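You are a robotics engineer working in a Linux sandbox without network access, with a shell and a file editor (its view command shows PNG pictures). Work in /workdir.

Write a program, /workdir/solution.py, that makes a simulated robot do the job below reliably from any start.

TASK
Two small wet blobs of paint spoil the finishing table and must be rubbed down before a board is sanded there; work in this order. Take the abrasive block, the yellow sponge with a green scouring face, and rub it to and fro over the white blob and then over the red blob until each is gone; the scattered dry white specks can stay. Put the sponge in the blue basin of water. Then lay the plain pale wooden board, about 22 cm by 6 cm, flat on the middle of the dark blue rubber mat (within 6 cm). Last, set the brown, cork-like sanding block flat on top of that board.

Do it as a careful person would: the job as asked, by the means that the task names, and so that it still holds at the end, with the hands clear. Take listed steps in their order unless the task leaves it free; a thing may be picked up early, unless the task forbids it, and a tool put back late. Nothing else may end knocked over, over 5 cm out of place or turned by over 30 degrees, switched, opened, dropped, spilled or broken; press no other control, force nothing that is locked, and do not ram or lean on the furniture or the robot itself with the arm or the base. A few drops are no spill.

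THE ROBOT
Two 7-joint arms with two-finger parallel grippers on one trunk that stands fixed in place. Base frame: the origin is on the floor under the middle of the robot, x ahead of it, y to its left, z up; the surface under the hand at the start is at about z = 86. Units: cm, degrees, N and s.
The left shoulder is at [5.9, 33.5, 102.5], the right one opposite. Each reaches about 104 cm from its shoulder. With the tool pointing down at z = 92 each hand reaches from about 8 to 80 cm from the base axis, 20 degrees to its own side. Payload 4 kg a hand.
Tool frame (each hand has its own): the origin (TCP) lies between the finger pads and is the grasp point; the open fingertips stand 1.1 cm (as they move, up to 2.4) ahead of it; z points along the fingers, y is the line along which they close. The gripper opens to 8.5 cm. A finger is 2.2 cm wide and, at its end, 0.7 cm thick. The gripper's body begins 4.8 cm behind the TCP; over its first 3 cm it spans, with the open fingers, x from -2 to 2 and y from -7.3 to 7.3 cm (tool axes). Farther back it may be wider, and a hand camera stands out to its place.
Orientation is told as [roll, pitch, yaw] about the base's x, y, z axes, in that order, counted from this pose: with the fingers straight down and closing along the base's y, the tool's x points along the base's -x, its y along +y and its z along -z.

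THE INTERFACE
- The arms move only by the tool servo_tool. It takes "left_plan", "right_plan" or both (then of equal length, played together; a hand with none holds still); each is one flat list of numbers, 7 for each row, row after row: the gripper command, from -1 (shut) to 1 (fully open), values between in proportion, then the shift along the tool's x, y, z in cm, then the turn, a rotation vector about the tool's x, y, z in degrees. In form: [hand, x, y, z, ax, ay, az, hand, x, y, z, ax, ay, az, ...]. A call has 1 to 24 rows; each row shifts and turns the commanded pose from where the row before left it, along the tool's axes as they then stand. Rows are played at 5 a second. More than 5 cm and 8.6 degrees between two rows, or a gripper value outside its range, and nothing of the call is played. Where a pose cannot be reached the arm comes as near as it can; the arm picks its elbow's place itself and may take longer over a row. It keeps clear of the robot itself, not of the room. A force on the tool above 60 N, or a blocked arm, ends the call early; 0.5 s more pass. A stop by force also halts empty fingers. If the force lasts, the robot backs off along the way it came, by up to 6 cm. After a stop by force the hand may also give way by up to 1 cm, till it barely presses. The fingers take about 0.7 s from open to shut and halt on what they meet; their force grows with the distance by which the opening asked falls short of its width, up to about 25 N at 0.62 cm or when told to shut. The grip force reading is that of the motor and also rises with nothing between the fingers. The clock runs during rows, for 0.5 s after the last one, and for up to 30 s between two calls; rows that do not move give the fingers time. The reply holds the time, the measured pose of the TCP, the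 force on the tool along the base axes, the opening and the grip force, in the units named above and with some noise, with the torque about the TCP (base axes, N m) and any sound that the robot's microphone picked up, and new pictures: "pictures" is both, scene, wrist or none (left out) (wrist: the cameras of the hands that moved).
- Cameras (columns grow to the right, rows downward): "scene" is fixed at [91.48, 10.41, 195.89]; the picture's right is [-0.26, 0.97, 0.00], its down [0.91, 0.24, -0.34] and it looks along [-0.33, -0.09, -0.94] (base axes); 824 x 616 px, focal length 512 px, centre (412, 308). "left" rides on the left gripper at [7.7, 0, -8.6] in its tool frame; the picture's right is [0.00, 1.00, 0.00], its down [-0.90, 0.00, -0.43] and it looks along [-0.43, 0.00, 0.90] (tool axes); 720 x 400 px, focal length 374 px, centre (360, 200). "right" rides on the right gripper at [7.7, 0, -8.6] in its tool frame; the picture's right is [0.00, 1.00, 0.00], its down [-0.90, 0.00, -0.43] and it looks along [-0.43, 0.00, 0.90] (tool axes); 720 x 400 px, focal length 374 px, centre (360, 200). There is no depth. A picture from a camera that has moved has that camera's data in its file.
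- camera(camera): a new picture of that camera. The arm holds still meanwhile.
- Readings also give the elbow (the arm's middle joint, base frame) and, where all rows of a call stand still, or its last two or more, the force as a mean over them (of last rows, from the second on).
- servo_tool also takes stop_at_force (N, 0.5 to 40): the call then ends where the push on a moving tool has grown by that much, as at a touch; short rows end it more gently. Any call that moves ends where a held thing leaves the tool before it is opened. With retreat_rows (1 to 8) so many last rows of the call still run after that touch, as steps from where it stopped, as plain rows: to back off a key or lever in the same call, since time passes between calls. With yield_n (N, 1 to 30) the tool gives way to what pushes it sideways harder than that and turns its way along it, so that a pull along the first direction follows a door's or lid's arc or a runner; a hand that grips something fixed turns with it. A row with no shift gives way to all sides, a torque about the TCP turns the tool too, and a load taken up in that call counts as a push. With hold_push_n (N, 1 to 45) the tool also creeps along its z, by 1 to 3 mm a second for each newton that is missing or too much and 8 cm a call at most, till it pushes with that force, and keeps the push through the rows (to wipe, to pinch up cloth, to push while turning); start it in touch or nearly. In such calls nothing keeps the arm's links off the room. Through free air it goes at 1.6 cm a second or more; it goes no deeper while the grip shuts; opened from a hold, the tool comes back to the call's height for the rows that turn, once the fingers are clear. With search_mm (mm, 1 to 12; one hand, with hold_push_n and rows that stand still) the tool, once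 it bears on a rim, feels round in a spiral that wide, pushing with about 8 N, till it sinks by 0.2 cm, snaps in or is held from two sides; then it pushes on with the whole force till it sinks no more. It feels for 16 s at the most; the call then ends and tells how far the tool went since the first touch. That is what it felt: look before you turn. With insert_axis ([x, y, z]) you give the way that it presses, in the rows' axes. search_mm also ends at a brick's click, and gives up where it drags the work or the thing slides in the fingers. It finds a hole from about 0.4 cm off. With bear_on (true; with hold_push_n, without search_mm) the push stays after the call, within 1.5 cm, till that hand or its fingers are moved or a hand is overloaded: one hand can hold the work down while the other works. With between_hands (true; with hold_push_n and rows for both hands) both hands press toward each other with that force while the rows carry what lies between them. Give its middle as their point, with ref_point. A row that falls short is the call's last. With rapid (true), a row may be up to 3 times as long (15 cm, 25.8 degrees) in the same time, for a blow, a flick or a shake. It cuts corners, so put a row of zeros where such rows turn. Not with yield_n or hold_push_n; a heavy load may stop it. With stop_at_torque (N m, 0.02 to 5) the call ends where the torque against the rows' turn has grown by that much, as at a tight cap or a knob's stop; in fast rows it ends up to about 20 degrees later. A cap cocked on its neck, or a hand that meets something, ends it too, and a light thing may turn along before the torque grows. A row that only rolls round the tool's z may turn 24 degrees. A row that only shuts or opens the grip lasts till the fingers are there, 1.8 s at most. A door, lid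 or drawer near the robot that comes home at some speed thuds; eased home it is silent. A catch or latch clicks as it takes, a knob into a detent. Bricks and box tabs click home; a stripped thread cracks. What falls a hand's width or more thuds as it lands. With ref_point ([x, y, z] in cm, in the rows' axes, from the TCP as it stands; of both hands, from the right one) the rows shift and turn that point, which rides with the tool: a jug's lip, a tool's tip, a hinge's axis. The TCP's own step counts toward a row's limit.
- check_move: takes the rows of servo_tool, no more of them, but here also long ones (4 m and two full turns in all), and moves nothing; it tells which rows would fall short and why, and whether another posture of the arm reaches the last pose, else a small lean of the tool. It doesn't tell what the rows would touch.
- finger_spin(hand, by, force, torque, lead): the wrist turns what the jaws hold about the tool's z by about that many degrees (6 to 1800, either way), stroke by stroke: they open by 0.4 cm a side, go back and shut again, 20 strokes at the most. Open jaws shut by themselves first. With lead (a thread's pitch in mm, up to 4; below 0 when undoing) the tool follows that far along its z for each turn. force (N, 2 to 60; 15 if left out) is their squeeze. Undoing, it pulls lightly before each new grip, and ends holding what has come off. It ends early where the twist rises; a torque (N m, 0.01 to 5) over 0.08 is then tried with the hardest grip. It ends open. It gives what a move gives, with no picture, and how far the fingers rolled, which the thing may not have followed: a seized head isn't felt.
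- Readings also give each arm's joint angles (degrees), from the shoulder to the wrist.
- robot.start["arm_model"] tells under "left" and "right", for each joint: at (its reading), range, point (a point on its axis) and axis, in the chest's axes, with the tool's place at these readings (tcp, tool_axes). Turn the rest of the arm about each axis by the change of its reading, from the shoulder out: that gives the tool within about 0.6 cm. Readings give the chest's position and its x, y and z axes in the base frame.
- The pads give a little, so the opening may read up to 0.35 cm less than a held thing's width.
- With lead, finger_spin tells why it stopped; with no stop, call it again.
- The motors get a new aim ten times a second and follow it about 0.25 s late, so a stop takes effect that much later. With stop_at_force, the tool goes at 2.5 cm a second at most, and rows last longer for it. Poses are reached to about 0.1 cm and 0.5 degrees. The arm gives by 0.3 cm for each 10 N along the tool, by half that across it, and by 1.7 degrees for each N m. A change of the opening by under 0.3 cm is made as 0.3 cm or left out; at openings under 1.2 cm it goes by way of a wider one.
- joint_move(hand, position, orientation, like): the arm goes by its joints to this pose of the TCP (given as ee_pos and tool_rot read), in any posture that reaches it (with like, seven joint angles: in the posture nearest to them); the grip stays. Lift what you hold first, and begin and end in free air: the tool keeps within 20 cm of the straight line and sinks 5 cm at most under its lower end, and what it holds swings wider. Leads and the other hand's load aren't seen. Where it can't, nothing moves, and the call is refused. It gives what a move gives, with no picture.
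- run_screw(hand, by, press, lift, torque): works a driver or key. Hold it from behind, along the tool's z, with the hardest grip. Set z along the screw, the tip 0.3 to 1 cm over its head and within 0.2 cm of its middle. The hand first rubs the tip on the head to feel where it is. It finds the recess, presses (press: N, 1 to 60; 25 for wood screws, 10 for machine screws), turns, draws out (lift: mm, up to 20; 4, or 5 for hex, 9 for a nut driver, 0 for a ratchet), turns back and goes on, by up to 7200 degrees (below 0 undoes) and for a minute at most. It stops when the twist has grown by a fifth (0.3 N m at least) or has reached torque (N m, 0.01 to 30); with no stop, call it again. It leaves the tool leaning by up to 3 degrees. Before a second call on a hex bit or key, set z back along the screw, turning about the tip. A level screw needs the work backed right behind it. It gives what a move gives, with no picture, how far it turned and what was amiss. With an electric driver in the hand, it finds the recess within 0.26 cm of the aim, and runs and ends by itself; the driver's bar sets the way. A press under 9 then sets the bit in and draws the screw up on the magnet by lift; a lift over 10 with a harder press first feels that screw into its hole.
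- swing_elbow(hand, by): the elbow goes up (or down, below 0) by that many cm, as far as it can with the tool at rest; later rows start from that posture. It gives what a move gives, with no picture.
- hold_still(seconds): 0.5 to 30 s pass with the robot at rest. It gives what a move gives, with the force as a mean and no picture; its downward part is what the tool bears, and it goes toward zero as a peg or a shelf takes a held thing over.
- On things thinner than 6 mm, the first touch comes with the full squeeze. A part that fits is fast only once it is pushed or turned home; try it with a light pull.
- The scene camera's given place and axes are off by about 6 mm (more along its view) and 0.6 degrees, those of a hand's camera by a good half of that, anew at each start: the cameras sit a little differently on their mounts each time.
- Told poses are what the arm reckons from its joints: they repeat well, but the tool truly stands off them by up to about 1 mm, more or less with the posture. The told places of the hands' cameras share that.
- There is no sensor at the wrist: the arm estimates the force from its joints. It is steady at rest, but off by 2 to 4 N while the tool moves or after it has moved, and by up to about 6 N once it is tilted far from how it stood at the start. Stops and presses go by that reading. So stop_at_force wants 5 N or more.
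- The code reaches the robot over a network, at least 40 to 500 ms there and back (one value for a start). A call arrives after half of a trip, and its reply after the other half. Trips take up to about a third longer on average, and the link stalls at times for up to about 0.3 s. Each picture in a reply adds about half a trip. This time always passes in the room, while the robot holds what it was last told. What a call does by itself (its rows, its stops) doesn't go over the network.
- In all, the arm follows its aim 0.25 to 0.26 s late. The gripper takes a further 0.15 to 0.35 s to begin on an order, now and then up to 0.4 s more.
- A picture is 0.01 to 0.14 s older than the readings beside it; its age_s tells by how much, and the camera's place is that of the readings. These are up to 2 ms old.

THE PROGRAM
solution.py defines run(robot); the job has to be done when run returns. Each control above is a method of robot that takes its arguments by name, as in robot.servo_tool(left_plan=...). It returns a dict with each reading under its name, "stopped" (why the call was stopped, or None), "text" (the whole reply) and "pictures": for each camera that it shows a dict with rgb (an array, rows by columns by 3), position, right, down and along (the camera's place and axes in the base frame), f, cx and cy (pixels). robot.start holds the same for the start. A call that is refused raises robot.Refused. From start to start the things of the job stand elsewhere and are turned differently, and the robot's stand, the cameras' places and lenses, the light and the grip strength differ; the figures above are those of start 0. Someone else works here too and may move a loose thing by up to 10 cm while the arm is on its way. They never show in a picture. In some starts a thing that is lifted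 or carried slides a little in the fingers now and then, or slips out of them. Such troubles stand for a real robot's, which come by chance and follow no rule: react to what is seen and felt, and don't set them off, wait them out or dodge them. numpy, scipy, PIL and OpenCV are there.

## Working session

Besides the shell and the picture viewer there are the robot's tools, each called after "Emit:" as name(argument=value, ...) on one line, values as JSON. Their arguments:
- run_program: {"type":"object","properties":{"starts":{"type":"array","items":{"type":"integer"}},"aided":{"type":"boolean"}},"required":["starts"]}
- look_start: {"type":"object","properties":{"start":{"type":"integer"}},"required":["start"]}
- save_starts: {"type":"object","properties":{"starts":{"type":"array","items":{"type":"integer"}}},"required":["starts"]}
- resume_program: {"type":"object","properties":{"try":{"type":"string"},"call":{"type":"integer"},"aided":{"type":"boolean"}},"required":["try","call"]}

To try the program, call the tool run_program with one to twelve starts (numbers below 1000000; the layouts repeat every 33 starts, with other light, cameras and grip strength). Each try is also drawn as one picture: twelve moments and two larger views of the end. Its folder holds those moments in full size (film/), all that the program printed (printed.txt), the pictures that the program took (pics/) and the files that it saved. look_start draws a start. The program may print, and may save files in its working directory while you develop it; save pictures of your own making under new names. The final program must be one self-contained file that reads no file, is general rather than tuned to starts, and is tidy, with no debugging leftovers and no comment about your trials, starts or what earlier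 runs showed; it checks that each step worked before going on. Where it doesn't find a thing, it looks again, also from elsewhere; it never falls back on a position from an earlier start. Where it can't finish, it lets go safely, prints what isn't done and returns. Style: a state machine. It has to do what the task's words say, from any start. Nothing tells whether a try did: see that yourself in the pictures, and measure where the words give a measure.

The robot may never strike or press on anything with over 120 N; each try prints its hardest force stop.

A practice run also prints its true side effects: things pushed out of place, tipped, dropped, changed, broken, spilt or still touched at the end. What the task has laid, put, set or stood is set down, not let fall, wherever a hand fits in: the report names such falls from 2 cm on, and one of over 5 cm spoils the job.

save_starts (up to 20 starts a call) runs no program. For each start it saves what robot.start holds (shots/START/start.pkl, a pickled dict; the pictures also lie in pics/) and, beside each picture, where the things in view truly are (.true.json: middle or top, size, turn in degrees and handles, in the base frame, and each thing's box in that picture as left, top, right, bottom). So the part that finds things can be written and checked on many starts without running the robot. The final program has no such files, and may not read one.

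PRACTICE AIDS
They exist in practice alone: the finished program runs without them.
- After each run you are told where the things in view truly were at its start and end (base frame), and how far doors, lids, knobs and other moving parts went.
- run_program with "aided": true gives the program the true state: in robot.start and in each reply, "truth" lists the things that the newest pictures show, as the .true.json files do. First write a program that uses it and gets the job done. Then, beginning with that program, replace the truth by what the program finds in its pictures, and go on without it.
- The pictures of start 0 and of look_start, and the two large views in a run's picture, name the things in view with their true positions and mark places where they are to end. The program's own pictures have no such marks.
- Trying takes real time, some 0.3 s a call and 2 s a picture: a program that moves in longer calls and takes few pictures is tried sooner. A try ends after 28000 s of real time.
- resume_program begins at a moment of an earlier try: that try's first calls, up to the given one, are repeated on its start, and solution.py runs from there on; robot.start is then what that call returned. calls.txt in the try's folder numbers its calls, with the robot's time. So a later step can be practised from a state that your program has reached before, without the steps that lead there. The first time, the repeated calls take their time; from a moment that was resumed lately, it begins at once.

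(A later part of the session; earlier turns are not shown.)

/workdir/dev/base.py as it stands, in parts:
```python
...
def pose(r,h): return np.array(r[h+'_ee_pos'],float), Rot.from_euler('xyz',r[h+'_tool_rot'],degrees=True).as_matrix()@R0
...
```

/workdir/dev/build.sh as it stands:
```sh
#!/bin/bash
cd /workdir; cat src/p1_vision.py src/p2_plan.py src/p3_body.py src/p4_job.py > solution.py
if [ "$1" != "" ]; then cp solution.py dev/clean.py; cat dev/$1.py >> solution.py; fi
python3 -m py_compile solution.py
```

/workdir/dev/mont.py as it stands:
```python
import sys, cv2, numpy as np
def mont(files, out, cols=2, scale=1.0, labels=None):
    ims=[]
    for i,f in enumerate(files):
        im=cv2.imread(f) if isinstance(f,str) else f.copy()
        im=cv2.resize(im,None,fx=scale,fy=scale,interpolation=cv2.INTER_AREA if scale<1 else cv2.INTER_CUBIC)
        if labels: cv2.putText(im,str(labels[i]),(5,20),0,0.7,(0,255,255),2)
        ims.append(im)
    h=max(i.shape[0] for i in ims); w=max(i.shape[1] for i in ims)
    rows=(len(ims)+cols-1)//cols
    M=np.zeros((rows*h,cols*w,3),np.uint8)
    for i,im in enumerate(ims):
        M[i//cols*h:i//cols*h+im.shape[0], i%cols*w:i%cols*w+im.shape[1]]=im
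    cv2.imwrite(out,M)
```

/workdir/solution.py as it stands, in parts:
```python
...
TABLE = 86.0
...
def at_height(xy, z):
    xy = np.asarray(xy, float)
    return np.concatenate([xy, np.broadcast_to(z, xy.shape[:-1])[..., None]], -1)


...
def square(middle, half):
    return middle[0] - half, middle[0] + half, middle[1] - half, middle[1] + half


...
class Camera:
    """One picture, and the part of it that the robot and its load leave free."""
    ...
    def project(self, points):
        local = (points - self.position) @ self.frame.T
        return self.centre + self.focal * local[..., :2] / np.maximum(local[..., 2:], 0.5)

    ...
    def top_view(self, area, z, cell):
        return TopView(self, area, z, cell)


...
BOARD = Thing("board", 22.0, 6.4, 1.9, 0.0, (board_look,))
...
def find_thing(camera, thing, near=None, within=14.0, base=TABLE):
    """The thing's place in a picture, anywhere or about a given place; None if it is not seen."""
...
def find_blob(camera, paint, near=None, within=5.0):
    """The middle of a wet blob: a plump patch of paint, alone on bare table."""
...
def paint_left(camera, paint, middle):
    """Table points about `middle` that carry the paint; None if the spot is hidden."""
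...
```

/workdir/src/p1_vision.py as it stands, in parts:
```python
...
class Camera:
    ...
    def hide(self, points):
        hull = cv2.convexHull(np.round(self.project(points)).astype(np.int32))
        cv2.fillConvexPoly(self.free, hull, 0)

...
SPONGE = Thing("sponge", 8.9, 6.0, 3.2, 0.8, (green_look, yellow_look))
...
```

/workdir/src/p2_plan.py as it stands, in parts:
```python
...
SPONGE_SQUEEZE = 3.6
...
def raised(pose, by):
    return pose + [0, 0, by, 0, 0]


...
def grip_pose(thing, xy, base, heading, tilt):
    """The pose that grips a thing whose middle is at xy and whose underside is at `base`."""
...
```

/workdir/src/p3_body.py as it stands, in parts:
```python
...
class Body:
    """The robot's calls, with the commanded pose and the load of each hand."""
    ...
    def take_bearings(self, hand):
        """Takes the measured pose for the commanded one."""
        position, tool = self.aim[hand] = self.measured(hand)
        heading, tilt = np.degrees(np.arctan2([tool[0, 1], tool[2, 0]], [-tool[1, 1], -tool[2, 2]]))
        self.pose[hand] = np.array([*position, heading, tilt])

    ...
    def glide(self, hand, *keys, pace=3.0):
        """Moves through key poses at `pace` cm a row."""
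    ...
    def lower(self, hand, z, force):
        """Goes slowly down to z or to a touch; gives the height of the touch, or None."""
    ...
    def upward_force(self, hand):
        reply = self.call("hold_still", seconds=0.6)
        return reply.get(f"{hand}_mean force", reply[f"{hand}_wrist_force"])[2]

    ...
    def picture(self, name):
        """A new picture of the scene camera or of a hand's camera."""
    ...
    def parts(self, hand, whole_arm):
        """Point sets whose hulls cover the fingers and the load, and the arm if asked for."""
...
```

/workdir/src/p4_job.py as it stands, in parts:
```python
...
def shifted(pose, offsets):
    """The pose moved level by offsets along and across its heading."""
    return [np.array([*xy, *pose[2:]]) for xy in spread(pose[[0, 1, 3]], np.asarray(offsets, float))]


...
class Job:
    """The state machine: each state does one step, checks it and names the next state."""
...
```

View /workdir/runs/008_start0/film.png

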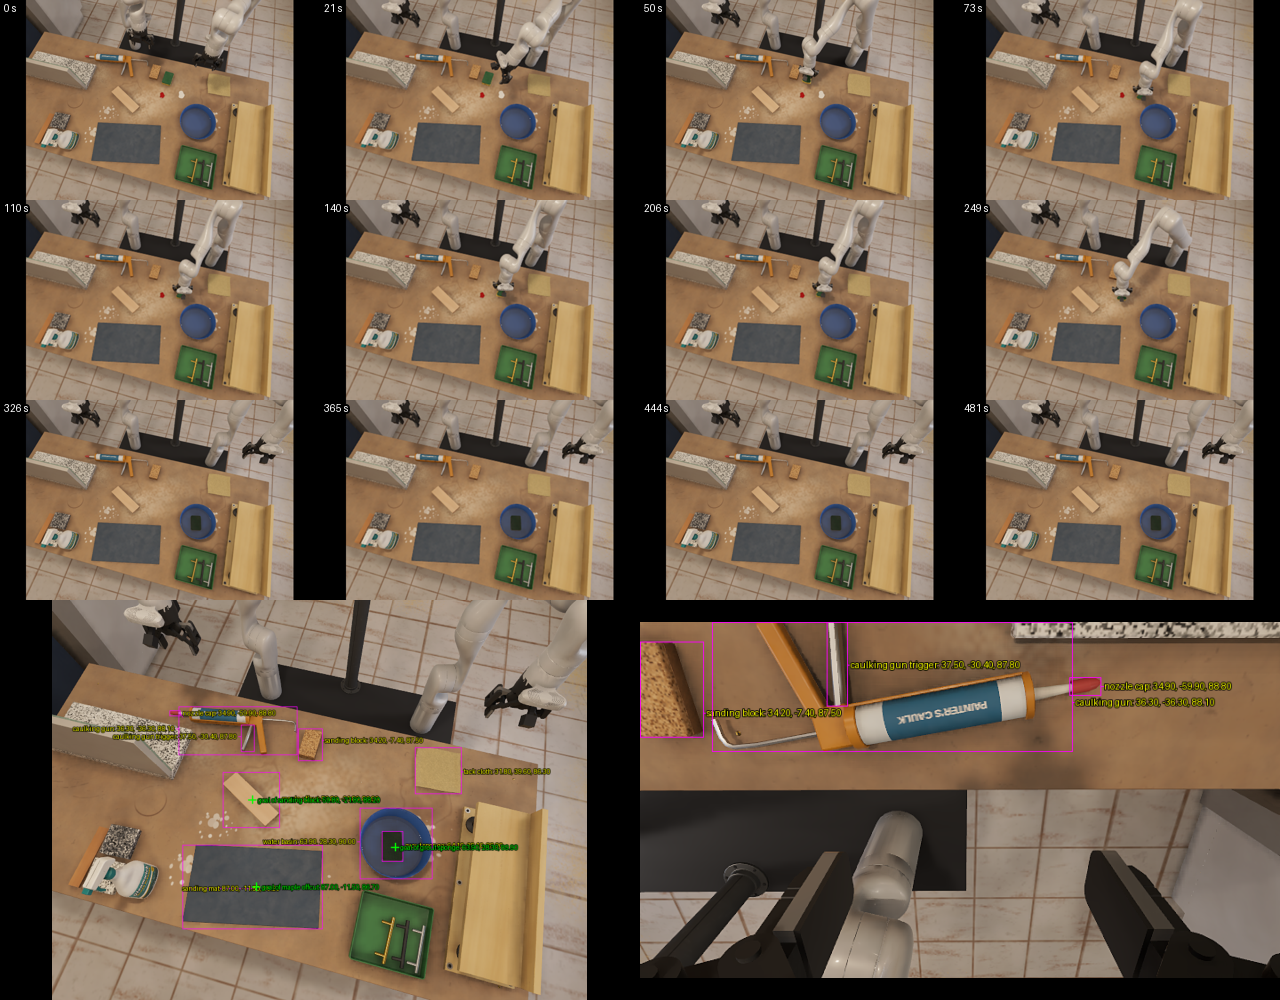

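```bash
cd /workdir && ls runs/008_start0 runs/008_start0/pics | head -120; head -c 3000 runs/008_start0/calls.txt
```

```text
runs/008_start0:
calls.txt
film
film.png
pics
printed.txt
solution.py

runs/008_start0/pics:
000_left.json
000_left.png
000_right.json
000_right.png
000_scene.json
000_scene.png
005_scene.json
005_scene.png
009_left.json
009_left.png
013_scene.json
013_scene.png
017_left.json
017_left.png
019_left.json
019_left.png
027_scene.json
027_scene.png
046_left.json
046_left.png
060_left.json
060_left.png
076_left.json
076_left.png
091_left.json
091_left.png
105_left.json
105_left.png
117_left.json
117_left.png
118_scene.json
118_scene.png
136_left.json
136_left.png
149_left.json
149_left.png
150_scene.json
150_scene.png
153_left.json
153_left.png
154_scene.json
154_scene.png
166_scene.json
166_scene.png
167_scene.json
167_scene.png
170_right.json
170_right.png
172_right.json
172_right.png
177_scene.json
177_scene.png
180_right.json
180_right.png
182_right.json
182_right.png
187_scene.json
187_scene.png
190_right.json
190_right.png
192_right.json
192_right.png
196_scene.json
196_scene.png
199_right.json
199_right.png
201_right.json
201_right.png
205_scene.json
205_scene.png
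208_right.json
208_right.png
210_right.json
210_right.png
214_scene.json
214_scene.png
217_right.json
217_right.png
219_right.json
219_right.png
223_scene.json
223_scene.png
226_right.json
226_right.png
228_right.json
228_right.png
232_scene.json
232_scene.png
235_right.json
235_right.png
237_right.json
237_right.png
1 7.6 s joint_move
2 14.9 s joint_move
3 15.4 s camera
4 20.8 s joint_move
5 22.4 s servo_tool
6 22.8 s camera
7 24.9 s servo_tool
8 27.9 s joint_move
9 28.4 s camera
10 34.0 s joint_move
11 35.6 s servo_tool
12 36.1 s camera
13 38.5 s servo_tool
14 38.9 s camera
15 40.5 s servo_tool
16 44.1 s servo_tool
17 45.3 s servo_tool
18 47.6 s servo_tool
19 49.6 s servo_tool
20 50.0 s camera
21 53.9 s servo_tool
22 55.0 s servo_tool
23 56.4 s servo_tool
24 57.9 s hold_still
25 60.1 s servo_tool
26 61.6 s hold_still
27 67.4 s servo_tool
28 73.1 s servo_tool
29 78.9 s servo_tool
30 84.6 s servo_tool
31 86.2 s servo_tool
32 88.8 s servo_tool
33 89.2 s camera
34 91.8 s servo_tool
35 93.2 s servo_tool
36 94.8 s hold_still
37 96.9 s servo_tool
38 98.5 s hold_still
39 104.3 s servo_tool
40 110.1 s servo_tool
41 111.6 s servo_tool
42 114.0 s servo_tool
43 114.5 s camera
44 117.2 s servo_tool
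45 118.5 s servo_tool
46 120.0 s hold_still
47 122.2 s servo_tool
48 123.8 s hold_still
49 124.9 s servo_tool
50 126.5 s hold_still
51 132.2 s servo_tool
52 138.1 s servo_tool
53 139.7 s servo_tool
54 142.1 s servo_tool
55 142.6 s camera
56 145.2 s servo_tool
57 146.5 s servo_tool
58 148.1 s hold_still
59 150.2 s servo_tool
60 151.8 s hold_still
61 152.9 s servo_tool
62 154.5 s hold_still
63 160.2 s servo_tool
64 166.0 s servo_tool
65 167.6 s servo_tool
66 170.0 s servo_tool
67 170.4 s camera
68 173.0 s servo_tool
69 174.4 s servo_tool
70 175.9 s hold_still
71 178.1 s servo_tool
72 179.7 s hold_still
73 180.9 s servo_tool
74 182.5 s hold_still
75 188.2 s servo_tool
76 194.0 s servo_tool
77 195.6 s servo_tool
78 197.9 s servo_tool
79 198.5 s camera
80 201.1 s servo_tool
81 202.4 s servo_tool
82 203.9 s hold_still
83 206.1 s servo_tool
84 207.6 s hold_still
85 213.3 s servo_tool
86 219.1 s servo_tool
87 220.8 s servo_tool
88 223.1 s servo_tool
89 223.6 s camera
90 224.3 s camera
91 227.1 s servo_tool
92 228.2 s servo_tool
93 229.6 s servo_tool
94 231.2 s hold_still
95 233.4 s servo_tool
96 235.0 s hold_still
97 236.2 s servo_tool
98 237.8 s hold_still
99 243.5 s servo_tool
100 249.3 s servo_tool
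101 255.1 s servo_tool
102 260.8 s servo_tool
103 262.4 s servo_tool
104 264.9 s servo_tool
105 265.3 s camera
106 268.1 s servo_tool
107 269.5 s servo_tool
108 271.1 s hold_still
109 273.2 s servo_tool
110 274.8 s hold_still
111 275.9 s servo_tool
112 277.5 s hold_still
113 283.3 s servo_tool
114 289.0 s servo_tool
115 290.6 s servo_tool
116 293.2 s servo_tool
117 293.6 s camera
118 294.4 s camera
119 295.8 s servo_tool
120 298.9 s servo_tool
121 299.4 s camera
122 300.1 s camera
123 301.4 s servo_tool
124 307.2 s servo_tool
125 309.5 s servo_tool
126 311.6 s servo_tool
127 314.4 s servo_tool
128 316.2 s servo_tool
129 318.1 s servo_tool
130 319.9 s servo_tool
131 322.1 s servo_tool
132 325.2 s joint_move
133 325.7 s camera
134 327.3 s camera
135 332.5 s joint_move
136 334.3 s servo_tool
137 334.7 s camera
138 337.8 s servo_tool
139 338.3 s camera
140 340.4 s servo_tool
141 342.7 s ser
```

```bash
cd /workdir && cat > dev/pic.py <<'E'
import json, numpy as np, cv2
from PIL import Image
def load(path):
    j=json.load(open(path.replace('.png','.json')))
    return j
def pic(path):
    j=load(path); 
    d=dict(j); d['rgb']=np.array(Image.open(path).convert('RGB'))
    return d
E
cat runs/008_start0/pics/170_right.json; python3 -c "
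import sys; sys.path.insert(0,'dev')
from mont import mont
p='runs/008_start0/pics/'
mont([p+x+'.png' for x in ['170_right','172_right','046_left','117_left','136_left','149_left','153_left','019_left']],'view/a.png',2)"
```

```text
{"position": [58.7, -24.42, 112.98], "right": [0.8723, -0.489, -0.0029], "down": [-0.4877, -0.8694, -0.08], "along": [0.0366, 0.0711, -0.9968], "f": 374.0, "cx": 360.0, "cy": 200.0, "age_s": 0.025}
```

View /workdir/view/a.png

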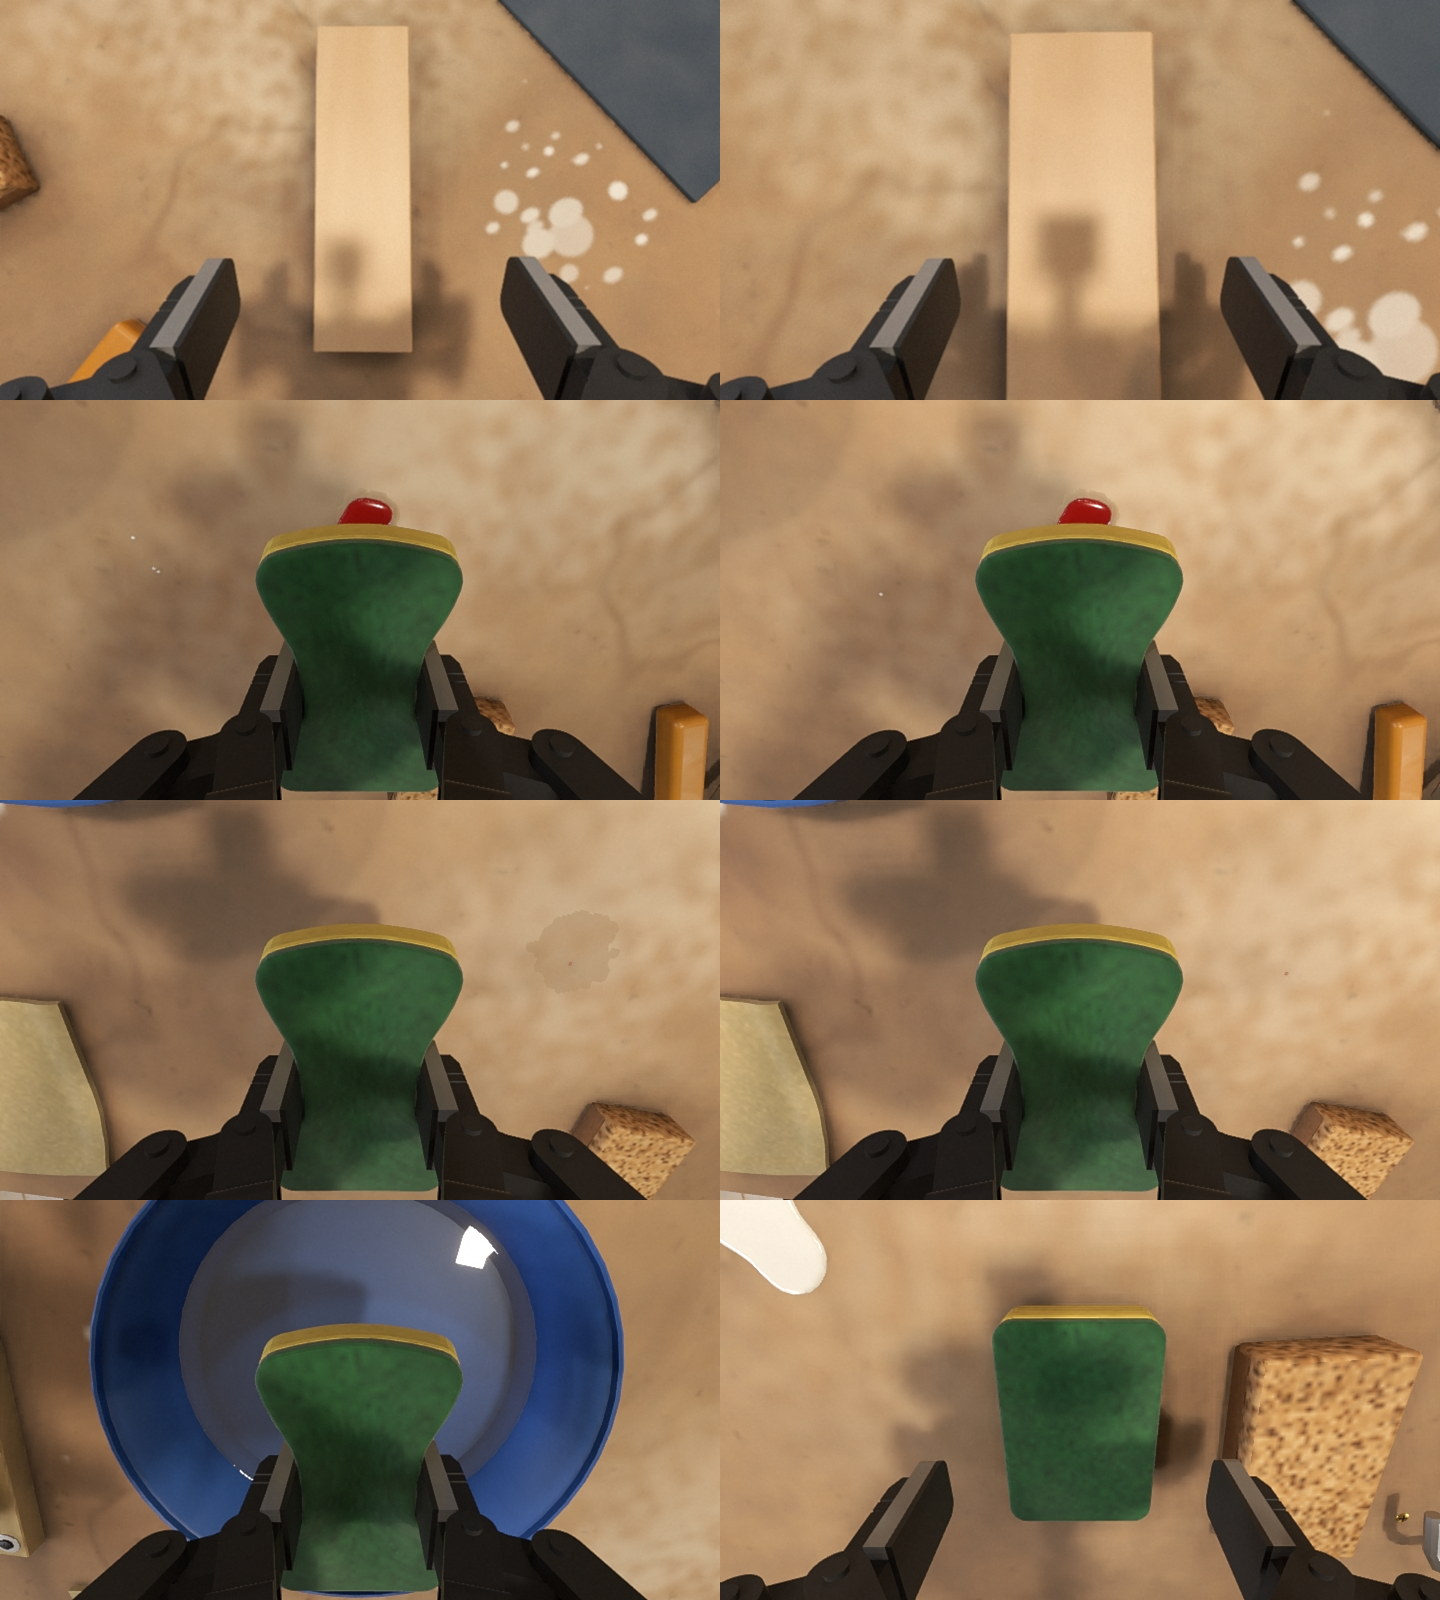

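```bash
cd /workdir && cat > dev/t1.py <<'E'
import sys; sys.path.insert(0,'dev')
exec(open('solution.py').read())
from pic import pic
from mont import mont
np.set_printoptions(precision=2,suppress=True)
p='runs/008_start0/pics/'
for n in ['170_right','172_right','180_right','182_right']:
    c=Camera(pic(p+n+'.png'))
    print(n,find_thing(c,BOARD,[59.8,-21.8]))
c=Camera(pic(p+'009_left.png'))
w=find_blob(c,white_paint); r=find_blob(c,red_paint); print(w,r)
ims=[]
for n in ['009','046','060','076','091','105','117']:
    c=Camera(pic(p+n+'_left.png'))
    v=c.top_view(square(w,8),TABLE,0.035)
    px=c.project(at_height(v.xy,TABLE)).astype(np.float32)
    ims.append(cv2.remap(c.rgb,px,None,cv2.INTER_CUBIC).clip(0,255).astype(np.uint8)[...,::-1])
    pts=paint_left(c,white_paint,w)
    if n!='009': print(n,np.unique(np.round(pts[np.hypot(*(pts-w).T)<7]-w,0),axis=0).tolist())
mont(ims,'view/a.png',4,0.9)
E
python3 dev/t1.py
```

```text
170_right [ 60.38 -21.75  60.5 ]
172_right [ 64.75 -13.95  60.68]
180_right [ 60.34 -21.76  60.26]
182_right [ 64.64 -13.99  60.62]
[46.1 14.8] [50.   1.9]
046 [[-1.0, -1.0], [-1.0, -0.0], [1.0, 0.0], [1.0, 1.0]]
060 [[-1.0, -1.0]]
076 [[-2.0, -1.0], [-1.0, -1.0]]
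091 [[-2.0, -1.0]]
105 [[-2.0, -1.0]]
117 [[-3.0, -1.0], [-2.0, -1.0]]
```

View /workdir/view/a.png

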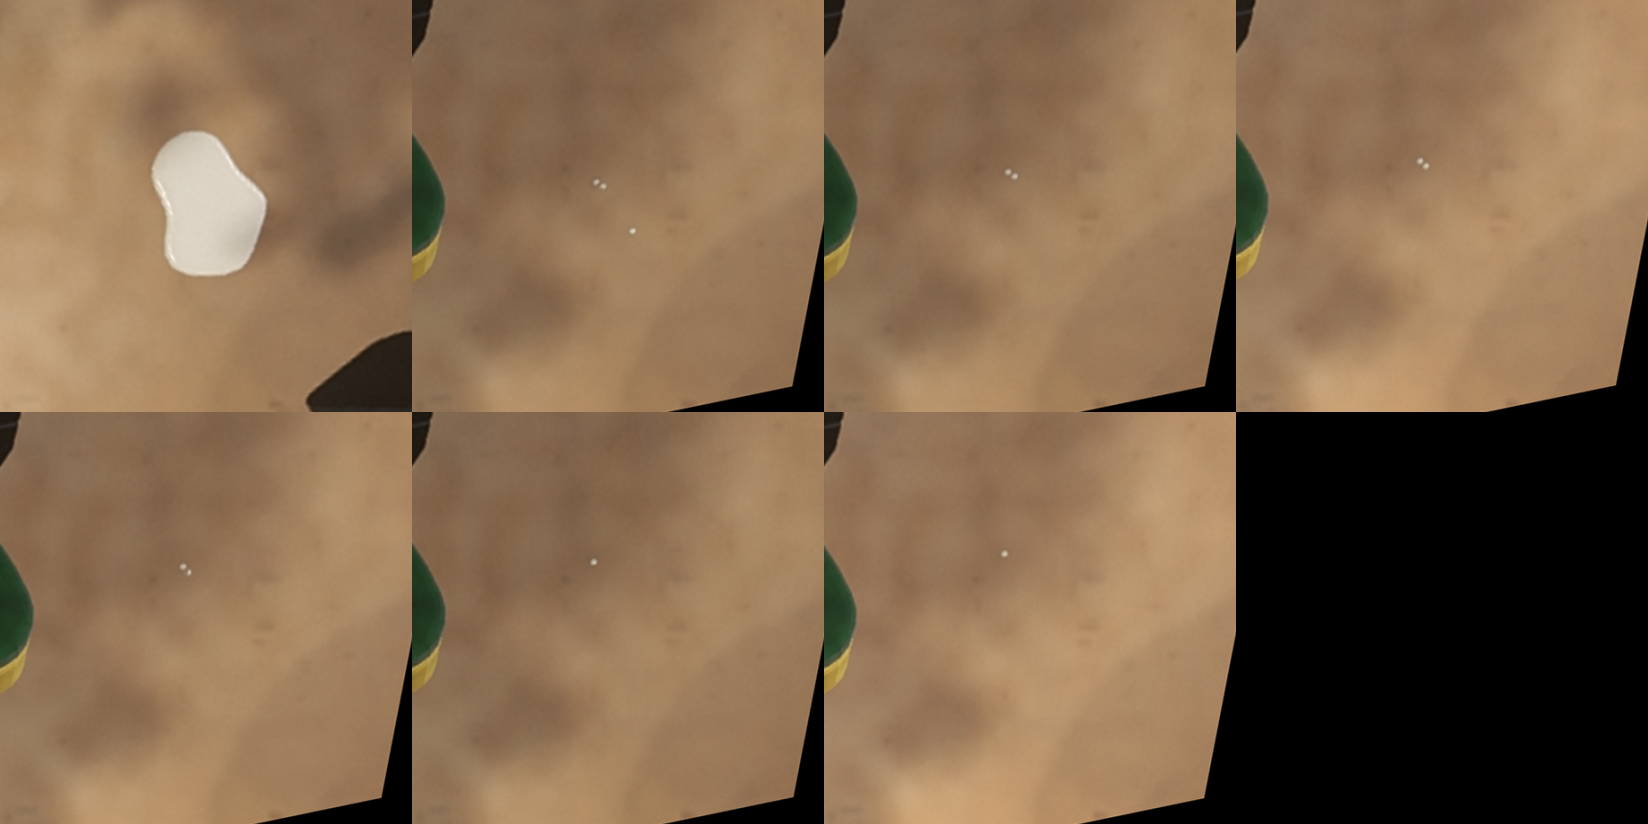

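```bash
cd /workdir && cat dev/base.py | head -80; cat dev/e4.py | head -80
```

```text
import numpy as np, cv2, time
from scipy.spatial.transform import Rotation as Rot
np.set_printoptions(precision=2,suppress=True,linewidth=200)
R0=np.diag([-1.,1,-1])
def pose(r,h): return np.array(r[h+'_ee_pos'],float), Rot.from_euler('xyz',r[h+'_tool_rot'],degrees=True).as_matrix()@R0
def tool(heading,tilt=0):
    # camera side faces `heading`; fingers lean toward heading by tilt
    return Rot.from_euler('z',heading+180,degrees=True).as_matrix()@Rot.from_euler('y',tilt,degrees=True).as_matrix()@R0
def rows(p0,Ra,way,g,step=4.0,turn=8.0):
    out=[];p,R=p0,Ra
    for p1,R1 in way:
        p1=np.array(p1,float)
        rv=Rot.from_matrix(R.T@R1).as_rotvec(degrees=True)
        n=max(1,int(np.ceil(max(np.linalg.norm(p1-p)/step,np.linalg.norm(rv)/turn))))
        d=(p1-p)/n; dR=Rot.from_rotvec(rv/n,degrees=True).as_matrix()
        for i in range(n):
            out.append([g,*(R.T@d),*(rv/n)]); R=R@dR
        p=p1
    return out
class A:
    def __init__(s,robot): s.rb=robot; s.r=robot.start; s.g={'left':1,'right':1}
    def show(s,h,tag=''):
        r=s.r; print(tag,'t',r['t'],r[h+'_ee_pos'],r[h+'_tool_rot'],'F',r[h+'_wrist_force'],'op',r[h+'_opening'],r[h+'_grip_force'],'q',r[h+'_joint angles'],'el',r[h+'_elbow'],r['stopped'])
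    def play(s,h,rw,pictures=None,**k):
        for i in range(0,len(rw),24):
            kk=dict(k)
            if pictures and i+24>=len(rw): kk['pictures']=pictures
            s.r=s.rb.servo_tool(**{h+'_plan':[float(x) for r in rw[i:i+24] for x in r]},**kk)
            if s.r['stopped']: break
        return s.r
    def move(s,h,way,step=4.0,turn=8.0,**k):
        return s.play(h,rows(*pose(s.r,h),way,s.g[h],step,turn),**k)
    def grip(s,h,g,n=1,**k):
        s.g[h]=g; return s.play(h,[[g,0,0,0,0,0,0]]*n,**k)
def backproj(c,uv,z):
    uv=np.asarray(uv,float)
    d=c['along']+((uv[...,0:1]-c['cx'])*c['right']+(uv[...,1:2]-c['cy'])*c['down'])/c['f']
    return c['position']+d*((z-c['position'][2])/d[...,2:3])
def run(robot):
    a=A(robot)
    h='left'
    sp=np.array([37.1,2.9]); 
    W=np.array([45.24,14.18]); Rd=np.array([49.27,0.92])
    R=tool(176,0)
    a.move('right',[([45,-30,110],tool(110,0)),([50,-16,92],tool(85,65))]); a.show('right')
    a.move(h,[([*sp,96],R)])
    r=a.move(h,[([*sp,89.2],R)],step=1); a.show(h,'down')
    r=a.grip(h,3.6/8.5*2-1); a.show(h,'grip')
    a.move(h,[([*sp,95],R)],step=2); a.show(h,'lift')
    for nm,P in (('white',W),('red',Rd)):
        look=([P[0]+2,P[1]+12,100],R)
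        r=a.move(h,[look],pictures='wrist'); cv2.imwrite(f'{nm}_0.png',r['pictures'][h]['rgb'][...,::-1])
        for k in range(3):
            a.move(h,[([P[0],P[1],91],R)])
            if k==0:
                for z in (90.2,89.8,89.5,89.2):
                    a.move(h,[([P[0],P[1],z],R)]*3,step=0.3); a.show(h,'z%.1f'%z)
            a.move(h,[([P[0],P[1],89.1],R)]*3,step=0.5); a.show(h,'z')
            if nm=='red' and k==0: cv2.imwrite('side.png',robot.camera(camera='right')['pictures']['right']['rgb'][...,::-1])
            pts=[(3,0),(-3,0),(3,0),(-3,0),(3,1.5),(-3,1.5),(3,1.5),(-3,0),(3,-1.5),(-3,-1.5),(3,-1.5),(-3,0),(0,0)]
            rw=[];q=np.zeros(2)
            for t in pts:
                d=np.array(t)-q; n=int(np.ceil(np.hypot(*d)/1.6)); rw+=[[a.g[h],*(d/n),0,0,0,0]]*n; q=np.array(t)
            r=a.play(h,rw); a.show(h,'rub')
            if nm=='red' and k==2: cv2.imwrite('side2.png',robot.camera(camera='right')['pictures']['right']['rgb'][...,::-1])
            p,_=pose(a.r,h)
            r=a.move(h,[(p+[0,0,4],R),look],pictures='wrist'); cv2.imwrite(f'{nm}_{k+1}.png',r['pictures'][h]['rgb'][...,::-1])
```

```bash
cd /workdir && cat > dev/x1.py <<'E'


def run(robot):
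    print([k for k in robot.start.keys()])
    j = Job(robot); b = j.body; hand = j.hand = "left"
    b.opening[hand] = SPONGE_SQUEEZE; b.load[hand] = SPONGE
    middle = np.array([46.1, 14.8])
    look = b.pose[hand].copy()
    down = grip_pose(SPONGE, middle, TABLE, look[3], 0); over = raised(down, 4.3)
    print(look, down)
    for k in range(3):
        b.glide(hand, over, pace=2)
        b.glide(hand, raised(down, 2.2), pace=2.0)
        f0 = b.upward_force(hand)
        for d in (-0.3, -0.15, 0.0, 0.1):
            b.lower(hand, down[2] - d, 16); print(d, b.reading['left_ee_pos'], b.upward_force(hand) - f0)
        S = np.array([[5.5, 0], [-5.5, 0], [5.5, 0], [-5.5, 0], [0, 0]], float)
        b.glide(hand, *shifted(b.pose[hand], S), pace=1.6); print(b.reading['left_wrist_force'], b.upward_force(hand) - f0)
        b.glide(hand, over, pace=1.5); b.glide(hand, look, pace=2)
        pts = paint_left(b.picture(hand), white_paint, middle)
        print(k, np.unique(np.round(pts - middle, 0), axis=0).tolist())
E
dev/build.sh x1
```

```text
(no output)
```

Emit:
resume_program(try="008_start0", call=33)

```text
start 0: the program crashed; ended at 121 s after 17 calls; force stops 0; side effects: grout sponge is still touched; picture: runs/009_start0/film.png
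truly, at the start (base frame, cm): grout sponge middle [37.1, 2.9, 87.6]; water basin middle [63.9, 28.3, 90.0], turned -4.0 degrees; maple offcut middle [59.8, -21.8, 86.9], turned -120.0 degrees; sanding mat middle [87.0, -11.5, 86.2], turned 102.0 degrees; sanding block middle [34.2, -7.4, 87.5], turned 0.0 degrees; caulking gun trigger middle [37.5, -30.4, 87.8], turned to -0.0 degrees (shut 0.0, open 20.0); tack cloth middle [31.8, 39.6, 86.3], its own corners [[39.0, 48.6, 86.4], [23.4, 46.9, 86.3], [24.8, 31.2, 86.3], [40.4, 32.9, 86.4]], 100% lying open; caulking gun middle [36.3, -36.3, 88.1], turned 10.0 degrees
truly, at the end (base frame, cm): grout sponge middle [48.0, 1.9, 96.6]; water basin middle [63.9, 28.3, 90.0], turned -4.0 degrees; maple offcut middle [59.8, -21.8, 86.9], turned -120.0 degrees; sanding mat middle [87.0, -11.5, 86.2], turned 102.0 degrees; sanding block middle [34.2, -7.4, 87.5], turned 0.0 degrees; caulking gun middle [36.3, -36.3, 88.1], turned 10.0 degrees; caulking gun trigger middle [37.5, -30.4, 87.8], turned to -0.0 degrees (shut 0.0, open 20.0); nozzle cap middle [34.9, -59.9, 88.8], turned 10.0 degrees; tack cloth middle [31.8, 39.6, 86.3], its own corners [[39.0, 48.6, 86.4], [23.4, 46.9, 86.3], [24.8, 31.2, 86.3], [40.4, 32.9, 86.4]], 100% lying open
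truly, parts that move: caulking gun trigger turns from 0 (shut) to 20 (open) degrees: -0 at the start, -0 to -0 on the way, -0 at the end
['stopped', 'text', 't', 'left_ee_pos', 'left_tool_rot', 'left_wrist_force', 'left_wrist_torque', 'left_opening', 'left_grip_force', 'left_joint angles', 'left_elbow', 'right_ee_pos', 'right_tool_rot', 'right_wrist_force', 'right_wrist_torque', 'right_opening', 'right_grip_force', 'right_joint angles', 'right_elbow', 'chest position', 'chest axes', 'taken', 'pictures', 'arm_model']
[48.23        1.99       98.93       11.60017453 -0.10000015] [46.1        14.8        89.15405405 11.60017453  0.        ]
-0.3 [46.19, 14.76, 89.65] 4.73
-0.15 [46.17, 14.8, 89.54] 5.18
0.0 [46.19, 14.8, 89.46] 6.01
0.1 [46.19, 14.78, 89.4] 6.029999999999999
[-3.7, -1.3, 6.1] 5.880000000000001
Traceback (most recent call last):
  File "solution.py", line 1352, in run
    print(k, np.unique(np.round(pts - middle, 0), axis=0).tolist())
                                ~~~~^~~~~~~~
TypeError: unsupported operand type(s) for -: 'NoneType' and 'float'
```

```bash
cd /workdir && ls runs/009_start0/pics; cat runs/009_start0/calls.txt | tail -5; cat runs/009_start0/pics/*left.json; cat runs/008_start0/pics/046_left.json
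```

```text
047_left.json
047_left.png
069_left.json
069_left.png
46 114.5 s servo_tool
47 116.2 s hold_still
48 117.7 s servo_tool
49 120.2 s servo_tool
50 120.7 s camera
{"position": [55.82, 3.49, 107.48], "right": [0.2015, -0.9795, 0.0007], "down": [-0.8835, -0.1815, 0.4319], "along": [-0.4229, -0.0876, -0.9019], "f": 374.0, "cx": 360.0, "cy": 200.0, "age_s": 0.028}{"position": [55.83, 3.42, 107.54], "right": [0.2027, -0.9792, -0.0057], "down": [-0.8847, -0.1856, 0.4276], "along": [-0.4198, -0.0816, -0.9039], "f": 374.0, "cx": 360.0, "cy": 200.0, "age_s": 0.032}{"position": [55.85, 3.52, 107.49], "right": [0.2019, -0.9794, 0.0008], "down": [-0.8835, -0.1818, 0.4318], "along": [-0.4228, -0.0878, -0.902], "f": 374.0, "cx": 360.0, "cy": 200.0, "age_s": 0.028}
```

```bash
cd /workdir && cat > dev/t2.py <<'E'
import sys; sys.path.insert(0,'dev')
exec(open('dev/clean.py').read())
from pic import pic
from mont import mont
import pickle
class R: pass
r=R(); r.start=pickle.load(open('shots/0/start.pkl','rb'))
b=Body(r); b.load['left']=SPONGE
b.reading.update({'left_ee_pos':[48.23,1.99,98.93],'left_tool_rot':[0,0,11.6+180],'left_opening':3.8}); b.take_bearings('left'); print(b.pose['left'])
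c=Camera(pic('runs/009_start0/pics/069_left.png'))
for p in b.parts('left',False): c.hide(p)
im=c.rgb.astype(np.uint8)[...,::-1].copy(); im[c.free==0]//=2
for a in range(0,360,10):
    q=c.project(np.array([46.1+3*np.cos(np.radians(a)),14.8+3*np.sin(np.radians(a)),86])); cv2.circle(im,tuple(int(v) for v in q),1,(0,0,255))
mont([im],'view/a.png',1,2)
E
python3 dev/t2.py
```

```text
[48.23  1.99 98.93 11.6  -0.  ]
```

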